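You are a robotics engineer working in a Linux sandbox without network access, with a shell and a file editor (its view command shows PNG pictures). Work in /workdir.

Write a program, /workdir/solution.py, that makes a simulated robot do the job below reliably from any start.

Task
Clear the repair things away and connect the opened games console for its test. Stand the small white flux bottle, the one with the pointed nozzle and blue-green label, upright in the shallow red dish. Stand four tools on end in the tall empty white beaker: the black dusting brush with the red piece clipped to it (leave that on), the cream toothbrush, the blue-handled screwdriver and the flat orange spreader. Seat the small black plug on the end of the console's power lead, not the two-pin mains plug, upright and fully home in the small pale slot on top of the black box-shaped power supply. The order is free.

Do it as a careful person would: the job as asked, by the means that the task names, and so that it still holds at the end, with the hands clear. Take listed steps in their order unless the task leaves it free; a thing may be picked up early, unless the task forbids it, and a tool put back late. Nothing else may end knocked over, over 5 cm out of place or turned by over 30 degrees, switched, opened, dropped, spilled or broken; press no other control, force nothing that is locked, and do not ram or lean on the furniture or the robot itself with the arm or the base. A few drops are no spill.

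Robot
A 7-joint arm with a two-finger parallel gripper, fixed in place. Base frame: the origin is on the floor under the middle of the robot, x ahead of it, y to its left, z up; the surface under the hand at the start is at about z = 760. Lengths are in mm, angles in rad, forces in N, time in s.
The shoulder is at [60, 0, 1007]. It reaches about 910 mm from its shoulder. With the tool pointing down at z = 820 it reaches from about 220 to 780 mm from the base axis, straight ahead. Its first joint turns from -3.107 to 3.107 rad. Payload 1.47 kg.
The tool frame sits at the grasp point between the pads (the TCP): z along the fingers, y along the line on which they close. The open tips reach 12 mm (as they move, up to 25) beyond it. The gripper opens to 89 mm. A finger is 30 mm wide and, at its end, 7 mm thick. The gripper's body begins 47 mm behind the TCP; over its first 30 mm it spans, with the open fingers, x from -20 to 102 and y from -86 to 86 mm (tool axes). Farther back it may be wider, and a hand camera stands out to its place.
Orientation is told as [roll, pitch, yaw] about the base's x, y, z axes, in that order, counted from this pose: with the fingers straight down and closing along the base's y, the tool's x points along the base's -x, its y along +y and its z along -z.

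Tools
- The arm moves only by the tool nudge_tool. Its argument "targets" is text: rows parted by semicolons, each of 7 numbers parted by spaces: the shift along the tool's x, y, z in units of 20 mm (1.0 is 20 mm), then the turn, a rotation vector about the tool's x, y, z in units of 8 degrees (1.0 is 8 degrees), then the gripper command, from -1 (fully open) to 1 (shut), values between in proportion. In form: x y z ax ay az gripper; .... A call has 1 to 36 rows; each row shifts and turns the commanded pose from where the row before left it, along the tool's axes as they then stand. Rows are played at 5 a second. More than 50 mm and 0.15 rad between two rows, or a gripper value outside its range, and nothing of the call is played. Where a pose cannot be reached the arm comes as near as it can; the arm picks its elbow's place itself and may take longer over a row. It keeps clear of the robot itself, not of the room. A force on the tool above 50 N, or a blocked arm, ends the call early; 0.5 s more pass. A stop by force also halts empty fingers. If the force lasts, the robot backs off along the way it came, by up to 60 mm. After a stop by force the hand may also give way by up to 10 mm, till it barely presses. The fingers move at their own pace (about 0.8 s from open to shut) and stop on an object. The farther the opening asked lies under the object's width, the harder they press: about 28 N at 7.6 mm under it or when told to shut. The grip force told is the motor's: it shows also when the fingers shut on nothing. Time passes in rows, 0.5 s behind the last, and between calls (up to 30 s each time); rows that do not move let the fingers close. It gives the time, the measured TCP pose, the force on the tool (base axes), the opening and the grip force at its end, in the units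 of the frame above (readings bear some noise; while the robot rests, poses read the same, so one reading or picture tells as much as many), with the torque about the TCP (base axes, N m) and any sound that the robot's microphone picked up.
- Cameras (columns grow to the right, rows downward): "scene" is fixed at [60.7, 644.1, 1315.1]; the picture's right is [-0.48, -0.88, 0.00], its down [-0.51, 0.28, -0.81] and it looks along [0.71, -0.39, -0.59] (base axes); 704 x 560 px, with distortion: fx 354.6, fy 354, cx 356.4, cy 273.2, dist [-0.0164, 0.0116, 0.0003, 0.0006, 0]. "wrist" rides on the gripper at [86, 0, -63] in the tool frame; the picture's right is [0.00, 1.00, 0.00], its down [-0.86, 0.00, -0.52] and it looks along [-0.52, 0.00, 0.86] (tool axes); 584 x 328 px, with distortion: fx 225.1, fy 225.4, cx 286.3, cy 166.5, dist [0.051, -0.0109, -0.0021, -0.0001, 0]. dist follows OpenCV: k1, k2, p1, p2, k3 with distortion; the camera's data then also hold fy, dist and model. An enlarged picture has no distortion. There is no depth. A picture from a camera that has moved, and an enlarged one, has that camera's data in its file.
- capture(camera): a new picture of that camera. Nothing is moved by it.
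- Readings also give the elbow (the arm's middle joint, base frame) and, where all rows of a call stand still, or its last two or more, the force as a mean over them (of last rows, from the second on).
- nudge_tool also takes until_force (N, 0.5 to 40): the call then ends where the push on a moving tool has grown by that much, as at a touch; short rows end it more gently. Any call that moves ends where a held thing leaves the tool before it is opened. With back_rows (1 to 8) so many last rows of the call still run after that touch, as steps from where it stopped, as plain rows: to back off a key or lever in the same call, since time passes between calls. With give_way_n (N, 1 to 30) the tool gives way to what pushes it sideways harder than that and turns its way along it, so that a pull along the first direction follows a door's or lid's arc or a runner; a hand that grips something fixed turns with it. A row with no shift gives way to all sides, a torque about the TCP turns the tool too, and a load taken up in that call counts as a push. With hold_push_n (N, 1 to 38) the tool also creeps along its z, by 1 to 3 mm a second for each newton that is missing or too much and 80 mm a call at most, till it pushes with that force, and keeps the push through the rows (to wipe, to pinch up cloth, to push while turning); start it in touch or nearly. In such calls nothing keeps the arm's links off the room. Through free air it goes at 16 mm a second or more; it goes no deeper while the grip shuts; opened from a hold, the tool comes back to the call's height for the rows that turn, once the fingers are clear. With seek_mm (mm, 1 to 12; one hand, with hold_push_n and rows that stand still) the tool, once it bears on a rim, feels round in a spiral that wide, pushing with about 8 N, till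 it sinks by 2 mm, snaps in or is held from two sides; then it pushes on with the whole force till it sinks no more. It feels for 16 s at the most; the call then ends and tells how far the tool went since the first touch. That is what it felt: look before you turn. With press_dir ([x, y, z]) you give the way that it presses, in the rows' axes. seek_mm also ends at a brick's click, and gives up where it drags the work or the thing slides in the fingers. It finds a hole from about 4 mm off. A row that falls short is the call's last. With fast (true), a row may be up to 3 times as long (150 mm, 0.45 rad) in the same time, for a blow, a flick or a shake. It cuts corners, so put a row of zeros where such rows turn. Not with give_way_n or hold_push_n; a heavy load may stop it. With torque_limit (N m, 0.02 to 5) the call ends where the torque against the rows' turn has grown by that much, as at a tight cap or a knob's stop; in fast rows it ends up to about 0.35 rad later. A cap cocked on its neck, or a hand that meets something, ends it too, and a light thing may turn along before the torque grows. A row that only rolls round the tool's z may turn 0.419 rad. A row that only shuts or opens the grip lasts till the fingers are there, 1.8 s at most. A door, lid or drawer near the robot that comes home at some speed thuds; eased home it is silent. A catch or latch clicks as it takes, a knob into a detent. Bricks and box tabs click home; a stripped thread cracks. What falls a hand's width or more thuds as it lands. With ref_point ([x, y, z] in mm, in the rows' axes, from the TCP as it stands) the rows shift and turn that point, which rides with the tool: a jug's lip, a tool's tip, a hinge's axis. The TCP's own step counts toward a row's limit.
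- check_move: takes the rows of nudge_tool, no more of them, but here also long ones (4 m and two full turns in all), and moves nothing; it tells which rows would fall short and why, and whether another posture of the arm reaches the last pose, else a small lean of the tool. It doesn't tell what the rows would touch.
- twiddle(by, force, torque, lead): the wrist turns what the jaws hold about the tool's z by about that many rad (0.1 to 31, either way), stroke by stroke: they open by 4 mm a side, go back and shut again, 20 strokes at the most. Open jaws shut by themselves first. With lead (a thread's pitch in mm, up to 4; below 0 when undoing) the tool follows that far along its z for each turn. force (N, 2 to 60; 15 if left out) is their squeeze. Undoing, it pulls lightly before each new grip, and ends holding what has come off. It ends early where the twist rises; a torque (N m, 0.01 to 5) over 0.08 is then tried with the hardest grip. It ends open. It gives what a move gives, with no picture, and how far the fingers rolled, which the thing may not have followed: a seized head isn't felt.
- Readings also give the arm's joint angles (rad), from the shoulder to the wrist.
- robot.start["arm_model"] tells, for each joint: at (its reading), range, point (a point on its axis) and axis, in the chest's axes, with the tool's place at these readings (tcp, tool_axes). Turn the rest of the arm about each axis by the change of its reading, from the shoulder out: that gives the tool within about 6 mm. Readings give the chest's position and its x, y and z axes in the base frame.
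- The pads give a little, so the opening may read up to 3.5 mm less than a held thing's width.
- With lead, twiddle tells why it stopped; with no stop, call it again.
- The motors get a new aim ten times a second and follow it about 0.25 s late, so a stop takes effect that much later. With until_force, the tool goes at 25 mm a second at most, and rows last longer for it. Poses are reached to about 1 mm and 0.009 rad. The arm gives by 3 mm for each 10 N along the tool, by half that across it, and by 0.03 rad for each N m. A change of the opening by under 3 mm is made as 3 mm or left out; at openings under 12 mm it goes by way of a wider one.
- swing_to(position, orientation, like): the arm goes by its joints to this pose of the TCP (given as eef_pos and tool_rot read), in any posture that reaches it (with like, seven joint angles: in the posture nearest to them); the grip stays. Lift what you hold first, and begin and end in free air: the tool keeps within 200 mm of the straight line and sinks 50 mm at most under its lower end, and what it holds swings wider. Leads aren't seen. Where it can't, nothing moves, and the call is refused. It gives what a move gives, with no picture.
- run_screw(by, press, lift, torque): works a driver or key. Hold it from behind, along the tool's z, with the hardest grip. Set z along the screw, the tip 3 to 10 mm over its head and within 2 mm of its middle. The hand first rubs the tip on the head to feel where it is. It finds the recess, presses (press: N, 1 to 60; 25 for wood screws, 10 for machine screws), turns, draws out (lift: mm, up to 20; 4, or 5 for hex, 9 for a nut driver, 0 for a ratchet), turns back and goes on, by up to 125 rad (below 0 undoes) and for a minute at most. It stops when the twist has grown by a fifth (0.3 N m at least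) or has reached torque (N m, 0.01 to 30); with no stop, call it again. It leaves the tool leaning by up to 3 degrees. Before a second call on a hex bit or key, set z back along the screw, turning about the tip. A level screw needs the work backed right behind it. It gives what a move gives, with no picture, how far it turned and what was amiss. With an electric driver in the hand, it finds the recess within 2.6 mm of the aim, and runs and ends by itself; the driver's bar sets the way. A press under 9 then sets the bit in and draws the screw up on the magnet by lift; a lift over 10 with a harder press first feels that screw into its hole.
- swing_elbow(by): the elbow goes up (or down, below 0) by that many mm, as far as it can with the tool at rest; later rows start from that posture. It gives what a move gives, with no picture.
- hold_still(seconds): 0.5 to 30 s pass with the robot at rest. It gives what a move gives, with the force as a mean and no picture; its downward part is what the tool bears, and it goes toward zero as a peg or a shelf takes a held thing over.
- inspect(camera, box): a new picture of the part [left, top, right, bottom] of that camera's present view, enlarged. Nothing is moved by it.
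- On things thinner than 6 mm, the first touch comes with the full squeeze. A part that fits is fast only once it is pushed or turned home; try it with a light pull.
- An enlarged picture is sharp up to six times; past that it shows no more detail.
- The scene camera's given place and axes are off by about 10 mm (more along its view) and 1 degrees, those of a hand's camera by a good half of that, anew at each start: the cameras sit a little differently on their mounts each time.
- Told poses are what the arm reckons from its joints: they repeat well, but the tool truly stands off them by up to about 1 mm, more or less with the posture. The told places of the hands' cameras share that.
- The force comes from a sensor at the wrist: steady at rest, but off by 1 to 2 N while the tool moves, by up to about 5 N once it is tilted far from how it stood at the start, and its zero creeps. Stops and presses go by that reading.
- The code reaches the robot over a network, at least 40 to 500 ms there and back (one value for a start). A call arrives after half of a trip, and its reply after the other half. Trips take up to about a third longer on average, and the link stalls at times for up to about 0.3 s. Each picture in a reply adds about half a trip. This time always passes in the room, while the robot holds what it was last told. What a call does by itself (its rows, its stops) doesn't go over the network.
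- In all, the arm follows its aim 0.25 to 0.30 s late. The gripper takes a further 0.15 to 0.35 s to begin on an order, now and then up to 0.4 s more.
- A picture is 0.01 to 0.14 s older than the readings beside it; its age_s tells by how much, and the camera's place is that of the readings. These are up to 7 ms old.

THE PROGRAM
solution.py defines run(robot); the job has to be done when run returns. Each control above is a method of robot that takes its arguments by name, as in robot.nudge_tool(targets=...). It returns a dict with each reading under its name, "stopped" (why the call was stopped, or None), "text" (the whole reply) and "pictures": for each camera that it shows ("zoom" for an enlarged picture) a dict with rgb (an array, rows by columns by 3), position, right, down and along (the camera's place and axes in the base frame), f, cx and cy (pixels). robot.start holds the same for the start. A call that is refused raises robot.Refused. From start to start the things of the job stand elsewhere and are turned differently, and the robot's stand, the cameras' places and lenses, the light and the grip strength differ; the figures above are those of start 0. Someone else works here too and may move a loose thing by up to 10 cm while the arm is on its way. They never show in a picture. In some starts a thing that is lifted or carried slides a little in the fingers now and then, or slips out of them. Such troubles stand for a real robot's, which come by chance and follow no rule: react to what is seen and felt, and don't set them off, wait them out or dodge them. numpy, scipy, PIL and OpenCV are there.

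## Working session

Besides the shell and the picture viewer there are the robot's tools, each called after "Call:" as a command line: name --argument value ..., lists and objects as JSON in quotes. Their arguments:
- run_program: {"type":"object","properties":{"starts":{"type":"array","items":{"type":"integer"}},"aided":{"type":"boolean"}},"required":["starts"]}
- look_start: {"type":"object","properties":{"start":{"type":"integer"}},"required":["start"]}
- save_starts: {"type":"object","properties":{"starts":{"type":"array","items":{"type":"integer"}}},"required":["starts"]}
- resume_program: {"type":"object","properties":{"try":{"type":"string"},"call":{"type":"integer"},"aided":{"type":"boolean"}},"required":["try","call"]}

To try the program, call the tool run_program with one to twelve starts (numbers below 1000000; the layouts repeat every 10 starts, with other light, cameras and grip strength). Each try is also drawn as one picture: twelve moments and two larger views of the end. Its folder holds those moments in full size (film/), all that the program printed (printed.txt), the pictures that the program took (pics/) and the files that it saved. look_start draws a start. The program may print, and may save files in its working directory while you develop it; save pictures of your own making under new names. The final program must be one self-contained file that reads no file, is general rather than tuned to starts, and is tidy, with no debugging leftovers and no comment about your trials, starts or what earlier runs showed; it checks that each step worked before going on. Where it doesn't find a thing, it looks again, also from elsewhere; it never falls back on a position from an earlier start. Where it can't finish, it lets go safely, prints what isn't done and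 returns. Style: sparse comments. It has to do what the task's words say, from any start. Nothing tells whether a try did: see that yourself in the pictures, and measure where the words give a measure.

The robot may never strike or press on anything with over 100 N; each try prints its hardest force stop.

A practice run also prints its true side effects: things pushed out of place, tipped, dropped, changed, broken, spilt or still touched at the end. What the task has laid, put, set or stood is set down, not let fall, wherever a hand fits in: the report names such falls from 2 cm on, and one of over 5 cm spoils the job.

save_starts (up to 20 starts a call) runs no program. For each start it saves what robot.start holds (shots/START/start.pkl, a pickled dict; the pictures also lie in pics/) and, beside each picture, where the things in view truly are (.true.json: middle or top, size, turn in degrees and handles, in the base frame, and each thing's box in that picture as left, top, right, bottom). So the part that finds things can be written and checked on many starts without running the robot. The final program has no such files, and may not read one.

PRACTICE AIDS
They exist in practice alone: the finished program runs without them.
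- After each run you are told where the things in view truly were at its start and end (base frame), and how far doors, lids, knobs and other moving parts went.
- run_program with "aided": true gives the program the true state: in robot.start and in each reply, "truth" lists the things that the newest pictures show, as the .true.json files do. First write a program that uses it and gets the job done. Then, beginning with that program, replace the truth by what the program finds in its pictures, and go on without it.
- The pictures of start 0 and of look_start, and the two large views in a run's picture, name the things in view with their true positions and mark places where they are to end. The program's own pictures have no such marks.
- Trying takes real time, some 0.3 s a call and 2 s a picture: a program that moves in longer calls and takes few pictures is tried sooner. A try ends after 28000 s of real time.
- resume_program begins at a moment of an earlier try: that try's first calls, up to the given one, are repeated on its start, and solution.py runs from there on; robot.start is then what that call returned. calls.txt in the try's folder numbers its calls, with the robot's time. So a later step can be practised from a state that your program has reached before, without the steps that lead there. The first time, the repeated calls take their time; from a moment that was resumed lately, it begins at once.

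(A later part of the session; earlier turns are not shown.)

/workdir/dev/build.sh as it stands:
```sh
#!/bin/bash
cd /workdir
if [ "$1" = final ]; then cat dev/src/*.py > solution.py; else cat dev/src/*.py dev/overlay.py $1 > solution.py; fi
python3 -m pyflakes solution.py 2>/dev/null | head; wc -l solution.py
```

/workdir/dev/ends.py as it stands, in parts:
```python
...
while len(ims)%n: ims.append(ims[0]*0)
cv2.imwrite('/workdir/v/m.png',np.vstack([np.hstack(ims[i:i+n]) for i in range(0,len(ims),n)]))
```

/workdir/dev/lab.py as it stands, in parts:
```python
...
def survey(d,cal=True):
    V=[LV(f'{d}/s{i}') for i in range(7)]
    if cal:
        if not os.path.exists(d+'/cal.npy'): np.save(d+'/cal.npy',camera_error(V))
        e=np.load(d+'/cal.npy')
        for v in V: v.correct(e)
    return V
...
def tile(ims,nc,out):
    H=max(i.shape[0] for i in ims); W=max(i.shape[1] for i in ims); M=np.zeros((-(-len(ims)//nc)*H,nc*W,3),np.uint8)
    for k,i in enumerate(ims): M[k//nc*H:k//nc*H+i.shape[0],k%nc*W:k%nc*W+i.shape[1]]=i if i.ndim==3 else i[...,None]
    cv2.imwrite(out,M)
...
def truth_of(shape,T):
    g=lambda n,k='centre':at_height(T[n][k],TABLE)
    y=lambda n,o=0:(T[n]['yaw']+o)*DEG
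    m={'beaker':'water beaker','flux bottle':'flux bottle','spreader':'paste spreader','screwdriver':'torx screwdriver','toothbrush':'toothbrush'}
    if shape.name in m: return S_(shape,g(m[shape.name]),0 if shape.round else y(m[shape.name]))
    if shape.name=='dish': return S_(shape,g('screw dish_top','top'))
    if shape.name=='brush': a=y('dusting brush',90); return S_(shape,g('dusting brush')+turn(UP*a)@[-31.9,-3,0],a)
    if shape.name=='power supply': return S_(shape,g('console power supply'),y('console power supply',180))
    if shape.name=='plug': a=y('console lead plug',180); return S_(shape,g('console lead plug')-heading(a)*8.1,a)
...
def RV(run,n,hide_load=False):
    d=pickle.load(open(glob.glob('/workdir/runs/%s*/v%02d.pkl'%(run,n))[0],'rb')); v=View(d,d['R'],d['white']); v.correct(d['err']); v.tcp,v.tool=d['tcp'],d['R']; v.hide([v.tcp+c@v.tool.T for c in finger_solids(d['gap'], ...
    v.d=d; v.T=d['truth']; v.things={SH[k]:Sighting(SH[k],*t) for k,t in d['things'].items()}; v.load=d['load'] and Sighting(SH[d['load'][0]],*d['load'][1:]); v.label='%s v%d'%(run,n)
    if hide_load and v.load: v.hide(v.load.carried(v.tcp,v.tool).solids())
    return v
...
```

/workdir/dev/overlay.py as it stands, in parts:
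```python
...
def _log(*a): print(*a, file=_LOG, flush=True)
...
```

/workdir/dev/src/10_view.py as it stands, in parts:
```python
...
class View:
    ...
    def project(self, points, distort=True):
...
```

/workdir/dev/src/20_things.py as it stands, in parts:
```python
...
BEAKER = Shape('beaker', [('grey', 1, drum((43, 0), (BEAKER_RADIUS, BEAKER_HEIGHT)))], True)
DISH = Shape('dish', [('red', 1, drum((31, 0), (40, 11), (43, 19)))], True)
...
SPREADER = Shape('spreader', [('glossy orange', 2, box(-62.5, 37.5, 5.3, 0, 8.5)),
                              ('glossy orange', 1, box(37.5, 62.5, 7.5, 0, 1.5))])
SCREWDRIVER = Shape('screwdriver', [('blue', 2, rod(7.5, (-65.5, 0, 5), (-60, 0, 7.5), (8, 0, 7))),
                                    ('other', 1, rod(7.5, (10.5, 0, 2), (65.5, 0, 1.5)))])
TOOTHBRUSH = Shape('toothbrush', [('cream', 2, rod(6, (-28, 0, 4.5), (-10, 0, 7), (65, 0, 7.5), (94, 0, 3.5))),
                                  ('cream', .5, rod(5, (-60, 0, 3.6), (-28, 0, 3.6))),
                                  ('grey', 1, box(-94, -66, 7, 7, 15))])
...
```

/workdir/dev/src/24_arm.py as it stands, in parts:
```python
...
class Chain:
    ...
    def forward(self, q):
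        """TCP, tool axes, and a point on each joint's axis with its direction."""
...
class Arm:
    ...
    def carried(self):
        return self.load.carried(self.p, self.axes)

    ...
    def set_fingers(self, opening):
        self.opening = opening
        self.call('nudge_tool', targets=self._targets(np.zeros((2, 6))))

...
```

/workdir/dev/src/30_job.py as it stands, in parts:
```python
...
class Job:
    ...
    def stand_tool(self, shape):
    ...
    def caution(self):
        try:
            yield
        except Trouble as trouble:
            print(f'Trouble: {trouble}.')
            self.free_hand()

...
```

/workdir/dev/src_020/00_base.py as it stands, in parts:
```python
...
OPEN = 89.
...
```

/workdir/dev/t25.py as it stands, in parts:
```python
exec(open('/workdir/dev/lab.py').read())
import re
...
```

```bash
cd /workdir; for s in 50 51 52 53 54 55 56 57 58 59; do d=runs/024_start$s; echo "== $s $(ls $d/v*.pkl | wc -l)"; grep -E "DROP|TROUBLE" $d/log.txt | cut -c1-120; tac $d/log.txt | grep -E "find\((brush|flux)" | head -3 | cut -c1-230; done; cat dev/x_collect.py
```

```text
== 50 17
DROP flux bottle [ 598.   275.6 1027.7]
  bring TROUBLE the flux bottle slipped out of the fingers
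  stand_bottle TROUBLE the flux bottle slipped out of the fingers
DROP brush [626.6 236.1 942.6]
  bring TROUBLE the brush slipped out of the fingers
  stand_tool TROUBLE the brush slipped out of the fingers
  find(brush [7]) -> None TRUE [709.0, 204.0, 779.0] yaw 146.0 tilt 156 z [745.0, 813.0] [1.1s]
  find(flux bottle-fallen [7]) -> None TRUE [597.0, 278.0, 851.0] yaw -154.0 tilt 0 z [808.0, 894.0] [0.6s]
  find(flux bottle [7]) -> None TRUE [597.0, 278.0, 851.0] yaw -154.0 tilt 0 z [808.0, 894.0] [0.3s]
== 51 17
DROP flux bottle [615.2  69.3 967.4]
  bring TROUBLE the flux bottle slipped out of the fingers
  stand_bottle TROUBLE the flux bottle slipped out of the fingers
  pick TROUBLE the brush slipped out of the fingers
  stand_tool TROUBLE the brush slipped out of the fingers
  find(brush [7]) -> brush@[765.   28.8 760. ] yaw 9 pitch -0 sc 0.68 TRUE [797.0, 35.0, 769.0] yaw -82.0 tilt 0 z [760.0, 779.0] [1.1s]
  find(flux bottle-fallen [7]) -> None TRUE [543.0, 130.0, 780.0] yaw -94.0 tilt 98 z [754.0, 806.0] [0.7s]
  find(flux bottle [7]) -> None TRUE [543.0, 130.0, 780.0] yaw -94.0 tilt 98 z [754.0, 806.0] [0.3s]
== 52 17
DROP flux bottle [533.8 276.9 859. ]
  bring TROUBLE the flux bottle slipped out of the fingers
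  stand_bottle TROUBLE the flux bottle slipped out of the fingers
DROP brush [603.1  94.5 941.4]
  bring TROUBLE the brush slipped out of the fingers
  stand_tool TROUBLE the brush slipped out of the fingers
  find(brush [7]) -> None TRUE [492.0, 134.0, 776.0] yaw -116.0 tilt 173 z [758.0, 794.0] [1.0s]
  find(flux bottle-fallen [7]) -> flux bottle@[532.5 335.2 760. ] yaw -88 pitch -0 sc 0.65 TRUE [532.0, 334.0, 776.0] yaw -180.0 tilt 92 z [751.0, 801.0] [0.6s]
  find(flux bottle [7]) -> None TRUE [532.0, 334.0, 776.0] yaw -180.0 tilt 92 z [751.0, 801.0] [0.4s]
== 53 17
DROP flux bottle [ 548.3  266.  1025.5]
  bring TROUBLE the flux bottle slipped out of the fingers
  stand_bottle TROUBLE the flux bottle slipped out of the fingers
DROP brush [595.3  96.6 942.3]
  bring TROUBLE the brush slipped out of the fingers
  stand_tool TROUBLE the brush slipped out of the fingers
  find(brush [7]) -> None TRUE [613.0, 92.0, 786.0] yaw -147.0 tilt 90 z [727.0, 845.0] [1.2s]
  find(flux bottle-fallen [7]) -> None TRUE [506.0, 241.0, 826.0] yaw 101.0 tilt 96 z [800.0, 853.0] [0.6s]
  find(flux bottle [7]) -> None TRUE [506.0, 241.0, 826.0] yaw 101.0 tilt 96 z [800.0, 853.0] [0.3s]
== 54 17
DROP flux bottle [ 677.3  261.5 1021.4]
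  bring TROUBLE the flux bottle slipped out of the fingers
  stand_bottle TROUBLE the flux bottle slipped out of the fingers
DROP brush [570.2 189.4 942.3]
  bring TROUBLE the brush slipped out of the fingers
  stand_tool TROUBLE the brush slipped out of the fingers
  find(brush [7]) -> None TRUE [595.0, 122.0, 795.0] yaw 108.0 tilt 155 z [758.0, 832.0] [1.3s]
  find(flux bottle-fallen [7]) -> flux bottle@[685.5 190.3 760. ] yaw 55 pitch -0 sc 0.75 TRUE [685.0, 192.0, 776.0] yaw -32.0 tilt 92 z [750.0, 802.0] [0.6s]
  find(flux bottle [7]) -> None TRUE [685.0, 192.0, 776.0] yaw -32.0 tilt 92 z [750.0, 802.0] [0.3s]
== 55 17
DROP flux bottle [416.  362.8 866.9]
  bring TROUBLE the flux bottle slipped out of the fingers
  stand_bottle TROUBLE the flux bottle slipped out of the fingers
DROP brush [589.  126.5 942. ]
  bring TROUBLE the brush slipped out of the fingers
  stand_tool TROUBLE the brush slipped out of the fingers
  find(brush [7]) -> None TRUE [610.0, 155.0, 786.0] yaw -73.0 tilt 14 z [759.0, 812.0] [1.1s]
  find(flux bottle-fallen [7]) -> flux bottle@[480.3 381.4 760. ] yaw -170 pitch -0 sc 0.63 TRUE [478.0, 382.0, 776.0] yaw 101.0 tilt 92 z [757.0, 795.0] [0.6s]
  find(flux bottle [7]) -> None TRUE [478.0, 382.0, 776.0] yaw 101.0 tilt 92 z [757.0, 795.0] [0.3s]
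== 56 17
DROP flux bottle [495.4 362.3 862.2]
  bring TROUBLE the flux bottle slipped out of the fingers
  stand_bottle TROUBLE the flux bottle slipped out of the fingers
DROP brush [596.8 156.9 942.3]
  bring TROUBLE the brush slipped out of the fingers
  stand_tool TROUBLE the brush slipped out of the fingers
  find(brush [7]) -> None TRUE [618.0, 140.0, 784.0] yaw -88.0 tilt 14 z [763.0, 805.0] [1.0s]
  find(flux bottle-fallen [7]) -> flux bottle@[501.  421.3 760. ] yaw -99 pitch -0 sc 0.62 TRUE [497.0, 418.0, 776.0] yaw -14.0 tilt 92 z [750.0, 802.0] [0.6s]
  find(flux bottle [7]) -> None TRUE [497.0, 418.0, 776.0] yaw -14.0 tilt 92 z [750.0, 802.0] [0.3s]
== 57 17
DROP flux bottle [447.2 268.8 862.2]
  bring TROUBLE the flux bottle slipped out of the fingers
  stand_bottle TROUBLE the flux bottle slipped out of the fingers
DROP brush [597.   53.7 943.2]
  bring TROUBLE the brush slipped out of the fingers
  stand_tool TROUBLE the brush slipped out of the fingers
  find(brush [7]) -> None TRUE [626.0, 38.0, 786.0] yaw -135.0 tilt 90 z [727.0, 845.0] [1.0s]
  find(flux bottle-fallen [7]) -> flux bottle@[381.3 259.  760. ] yaw 20 pitch -0 sc 0.73 TRUE [384.0, 262.0, 776.0] yaw -62.0 tilt 92 z [754.0, 799.0] [0.5s]
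  find(flux bottle [7]) -> None TRUE [384.0, 262.0, 776.0] yaw -62.0 tilt 92 z [754.0, 799.0] [0.3s]
== 58 17
DROP flux bottle [482.4 317.5 861.2]
  bring TROUBLE the flux bottle slipped out of the fingers
  stand_bottle TROUBLE the flux bottle slipped out of the fingers
DROP brush [547.2 163.  942.3]
  bring TROUBLE the brush slipped out of the fingers
  stand_tool TROUBLE the brush slipped out of the fingers
  find(brush [7]) -> None TRUE [563.0, 161.0, 785.0] yaw -100.0 tilt 14 z [760.0, 811.0] [1.2s]
  find(flux bottle-fallen [7]) -> flux bottle@[494.7 372.7 760. ] yaw -105 pitch -0 sc 0.62 TRUE [493.0, 369.0, 776.0] yaw -8.0 tilt 92 z [754.0, 799.0] [0.6s]
  find(flux bottle [7]) -> None TRUE [493.0, 369.0, 776.0] yaw -8.0 tilt 92 z [754.0, 799.0] [0.3s]
== 59 17
DROP flux bottle [516.1 226.7 967.3]
  bring TROUBLE the flux bottle slipped out of the fingers
  stand_bottle TROUBLE the flux bottle slipped out of the fingers
DROP brush [589.1  67.4 942.3]
  bring TROUBLE the brush slipped out of the fingers
  stand_tool TROUBLE the brush slipped out of the fingers
  find(brush [7]) -> None TRUE [627.0, 35.0, 783.0] yaw -82.0 tilt 16 z [758.0, 808.0] [1.1s]
  find(flux bottle-fallen [7]) -> None TRUE [582.0, 256.0, 809.0] yaw 87.0 tilt 89 z [785.0, 834.0] [0.6s]
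  find(flux bottle [7]) -> None TRUE [582.0, 256.0, 809.0] yaw 87.0 tilt 89 z [785.0, 834.0] [0.3s]
def _run_collect(self):
    self.survey()
    with self.caution(): self.stand_bottle()
    with self.caution(): self.stand_tool(BRUSH)
    self.survey()
Job.run = _run_collect
```

```bash
cd /workdir; cat > dev/t26.py <<'E'
exec(open('/workdir/dev/lab.py').read())
ims=[]
for s in range(50,60):
    V=[RV('024_start%d'%s,n) for n in range(11,18)]
    T=V[-1].T
    row=[]
    c=np.array(T['dusting brush']['centre'],float)
    sc=[]
    for v in V:
        px=v.project(c); ok=(60<px[0]<524) and (50<px[1]<280)
        sc.append(np.linalg.norm(c-v.place)+(0 if ok else 1e3))
    for i in np.argsort(sc)[:2]:
        v=V[i]; px=v.project(c); 
        M=np.array([[2.2,0,190-2.2*px[0]],[0,2.2,150-2.2*px[1]]])
        im=cv2.warpAffine(v.rgb[...,::-1],M,(380,300),flags=cv2.INTER_CUBIC); cv2.putText(im,'%d v%d'%(s,i+11),(4,14),0,.5,(0,255,255),1); ims.append(im)
tile(ims,4,'/workdir/v/m.png')
E
python3 dev/t26.py
```

```text
(no output)
```

View /workdir/v/m.png

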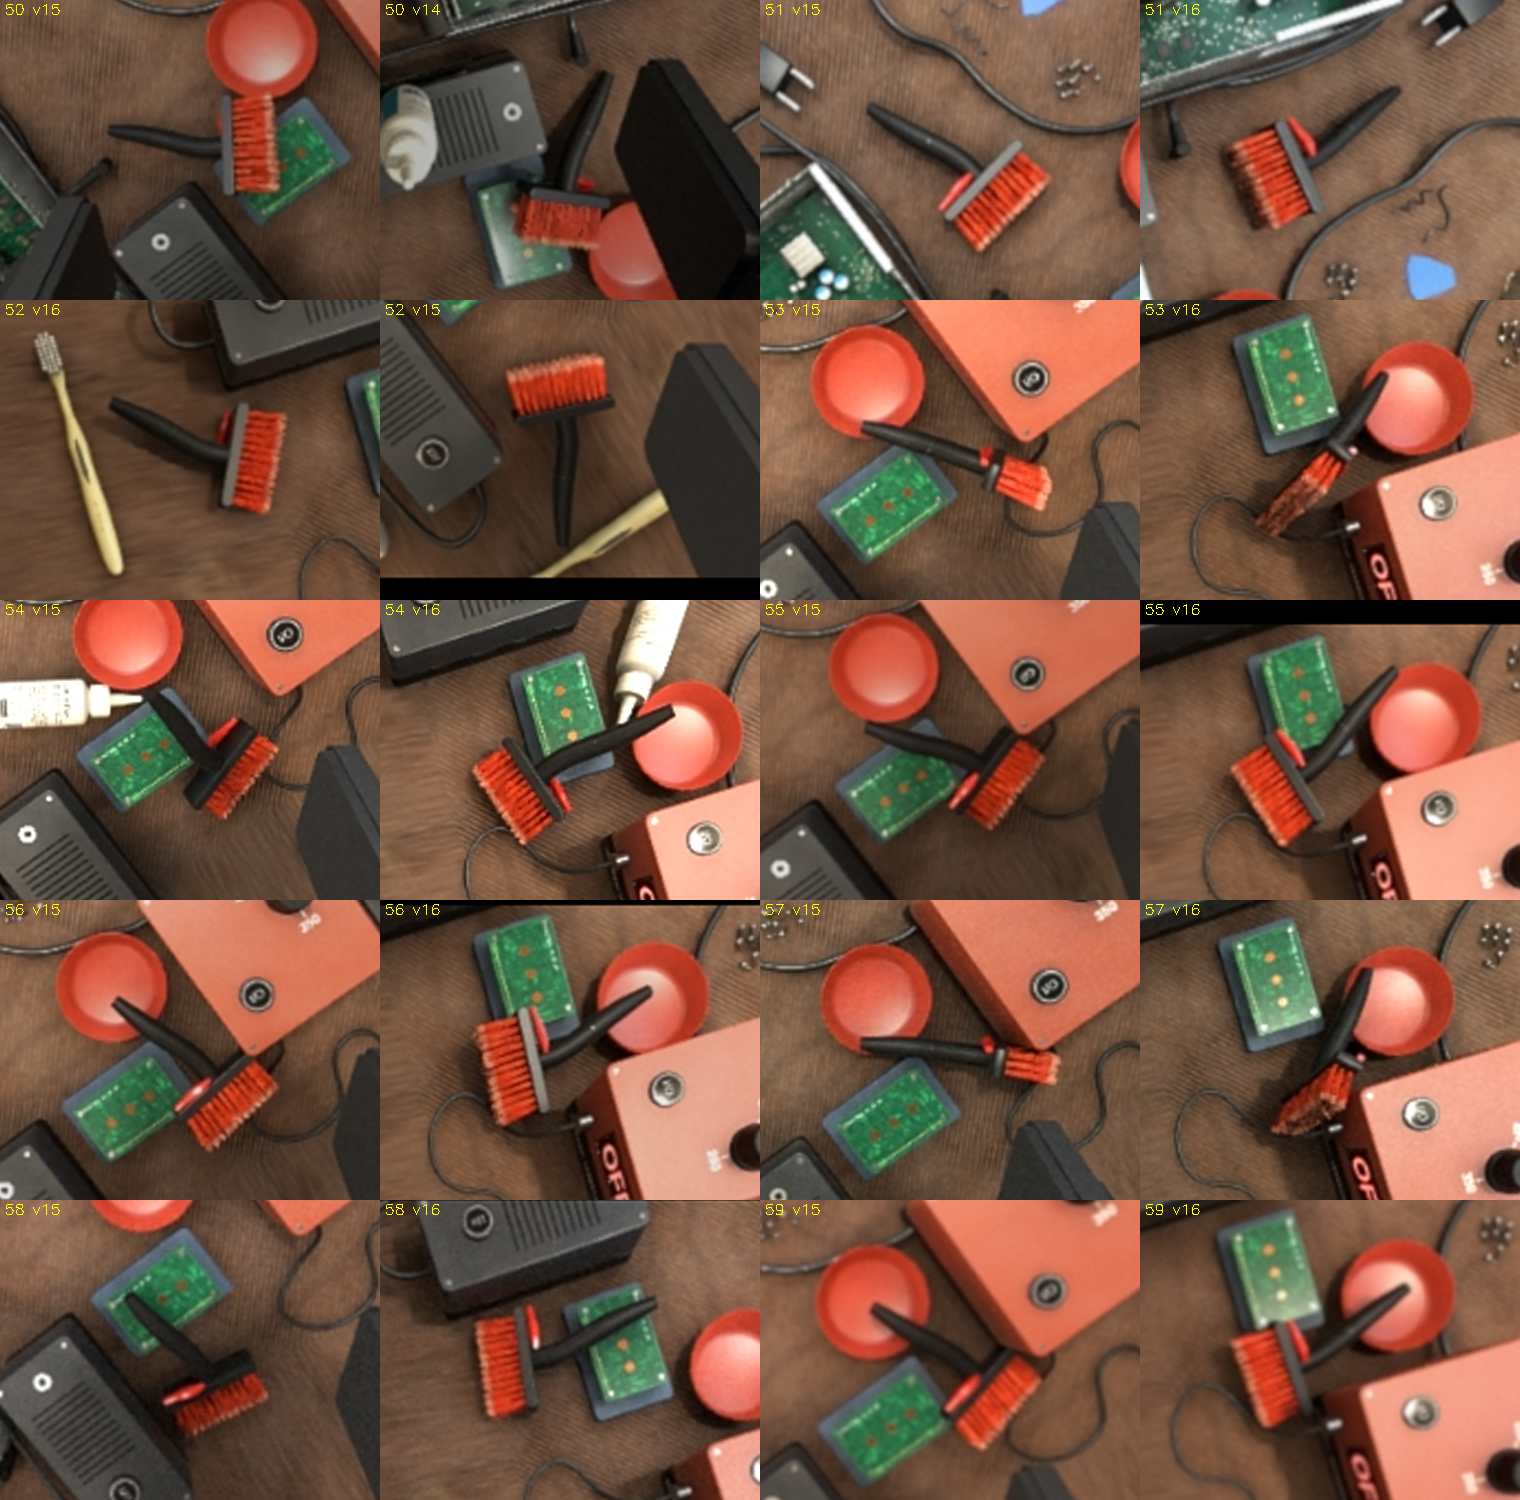

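```bash
cd /workdir; cat > dev/x_data.py <<'E'
_swing0 = Arm.swing; _dropped = set(); _rng = None; _at = {}
def _swing1(self, q):
    global _rng
    if _rng is None: _rng = np.random.default_rng(int(self.lens['f'] * 1000) + _SEED)
    name = self.load and self.load.shape.name
    if name and name not in _dropped and name in _DROP:
        path = np.linspace(self.q, q, 21); p, axes, _, _ = self.chain.forward(path); at = p + axes @ self.load.place
        d = np.linalg.norm((at - self.bench.things[DISH if name == 'flux bottle' else BEAKER].place)[:, :2], axis=1)
        limit = _at.setdefault(name, 60 + (d[0] - 60) * _rng.uniform(.15, .85))
        ok = np.nonzero(d < limit)[0]
        if len(ok):
            if ok[0]: _swing0(self, path[ok[0]])
            _dropped.add(name); load = self.load; self.load = None
            _log('DROP', name, load.carried(self.p, self.axes).place)
            self.set_fingers(min(self.gap + 12, OPEN)); self.load = load; self.set_fingers(0)
    _swing0(self, q)
Arm.swing = _swing1
E
cat > dev/x_collect.py <<'E'
_DROP = ('spreader', 'screwdriver', 'toothbrush'); _SEED = 0
def _run_collect(self):
    self.survey()
    for shape in (SPREADER, SCREWDRIVER, TOOTHBRUSH):
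        with self.caution(): self.stand_tool(shape)
    self.survey()
Job.run = _run_collect
E
dev/build.sh "dev/x_data.py dev/x_collect.py"
```

```text
1574 solution.py
```

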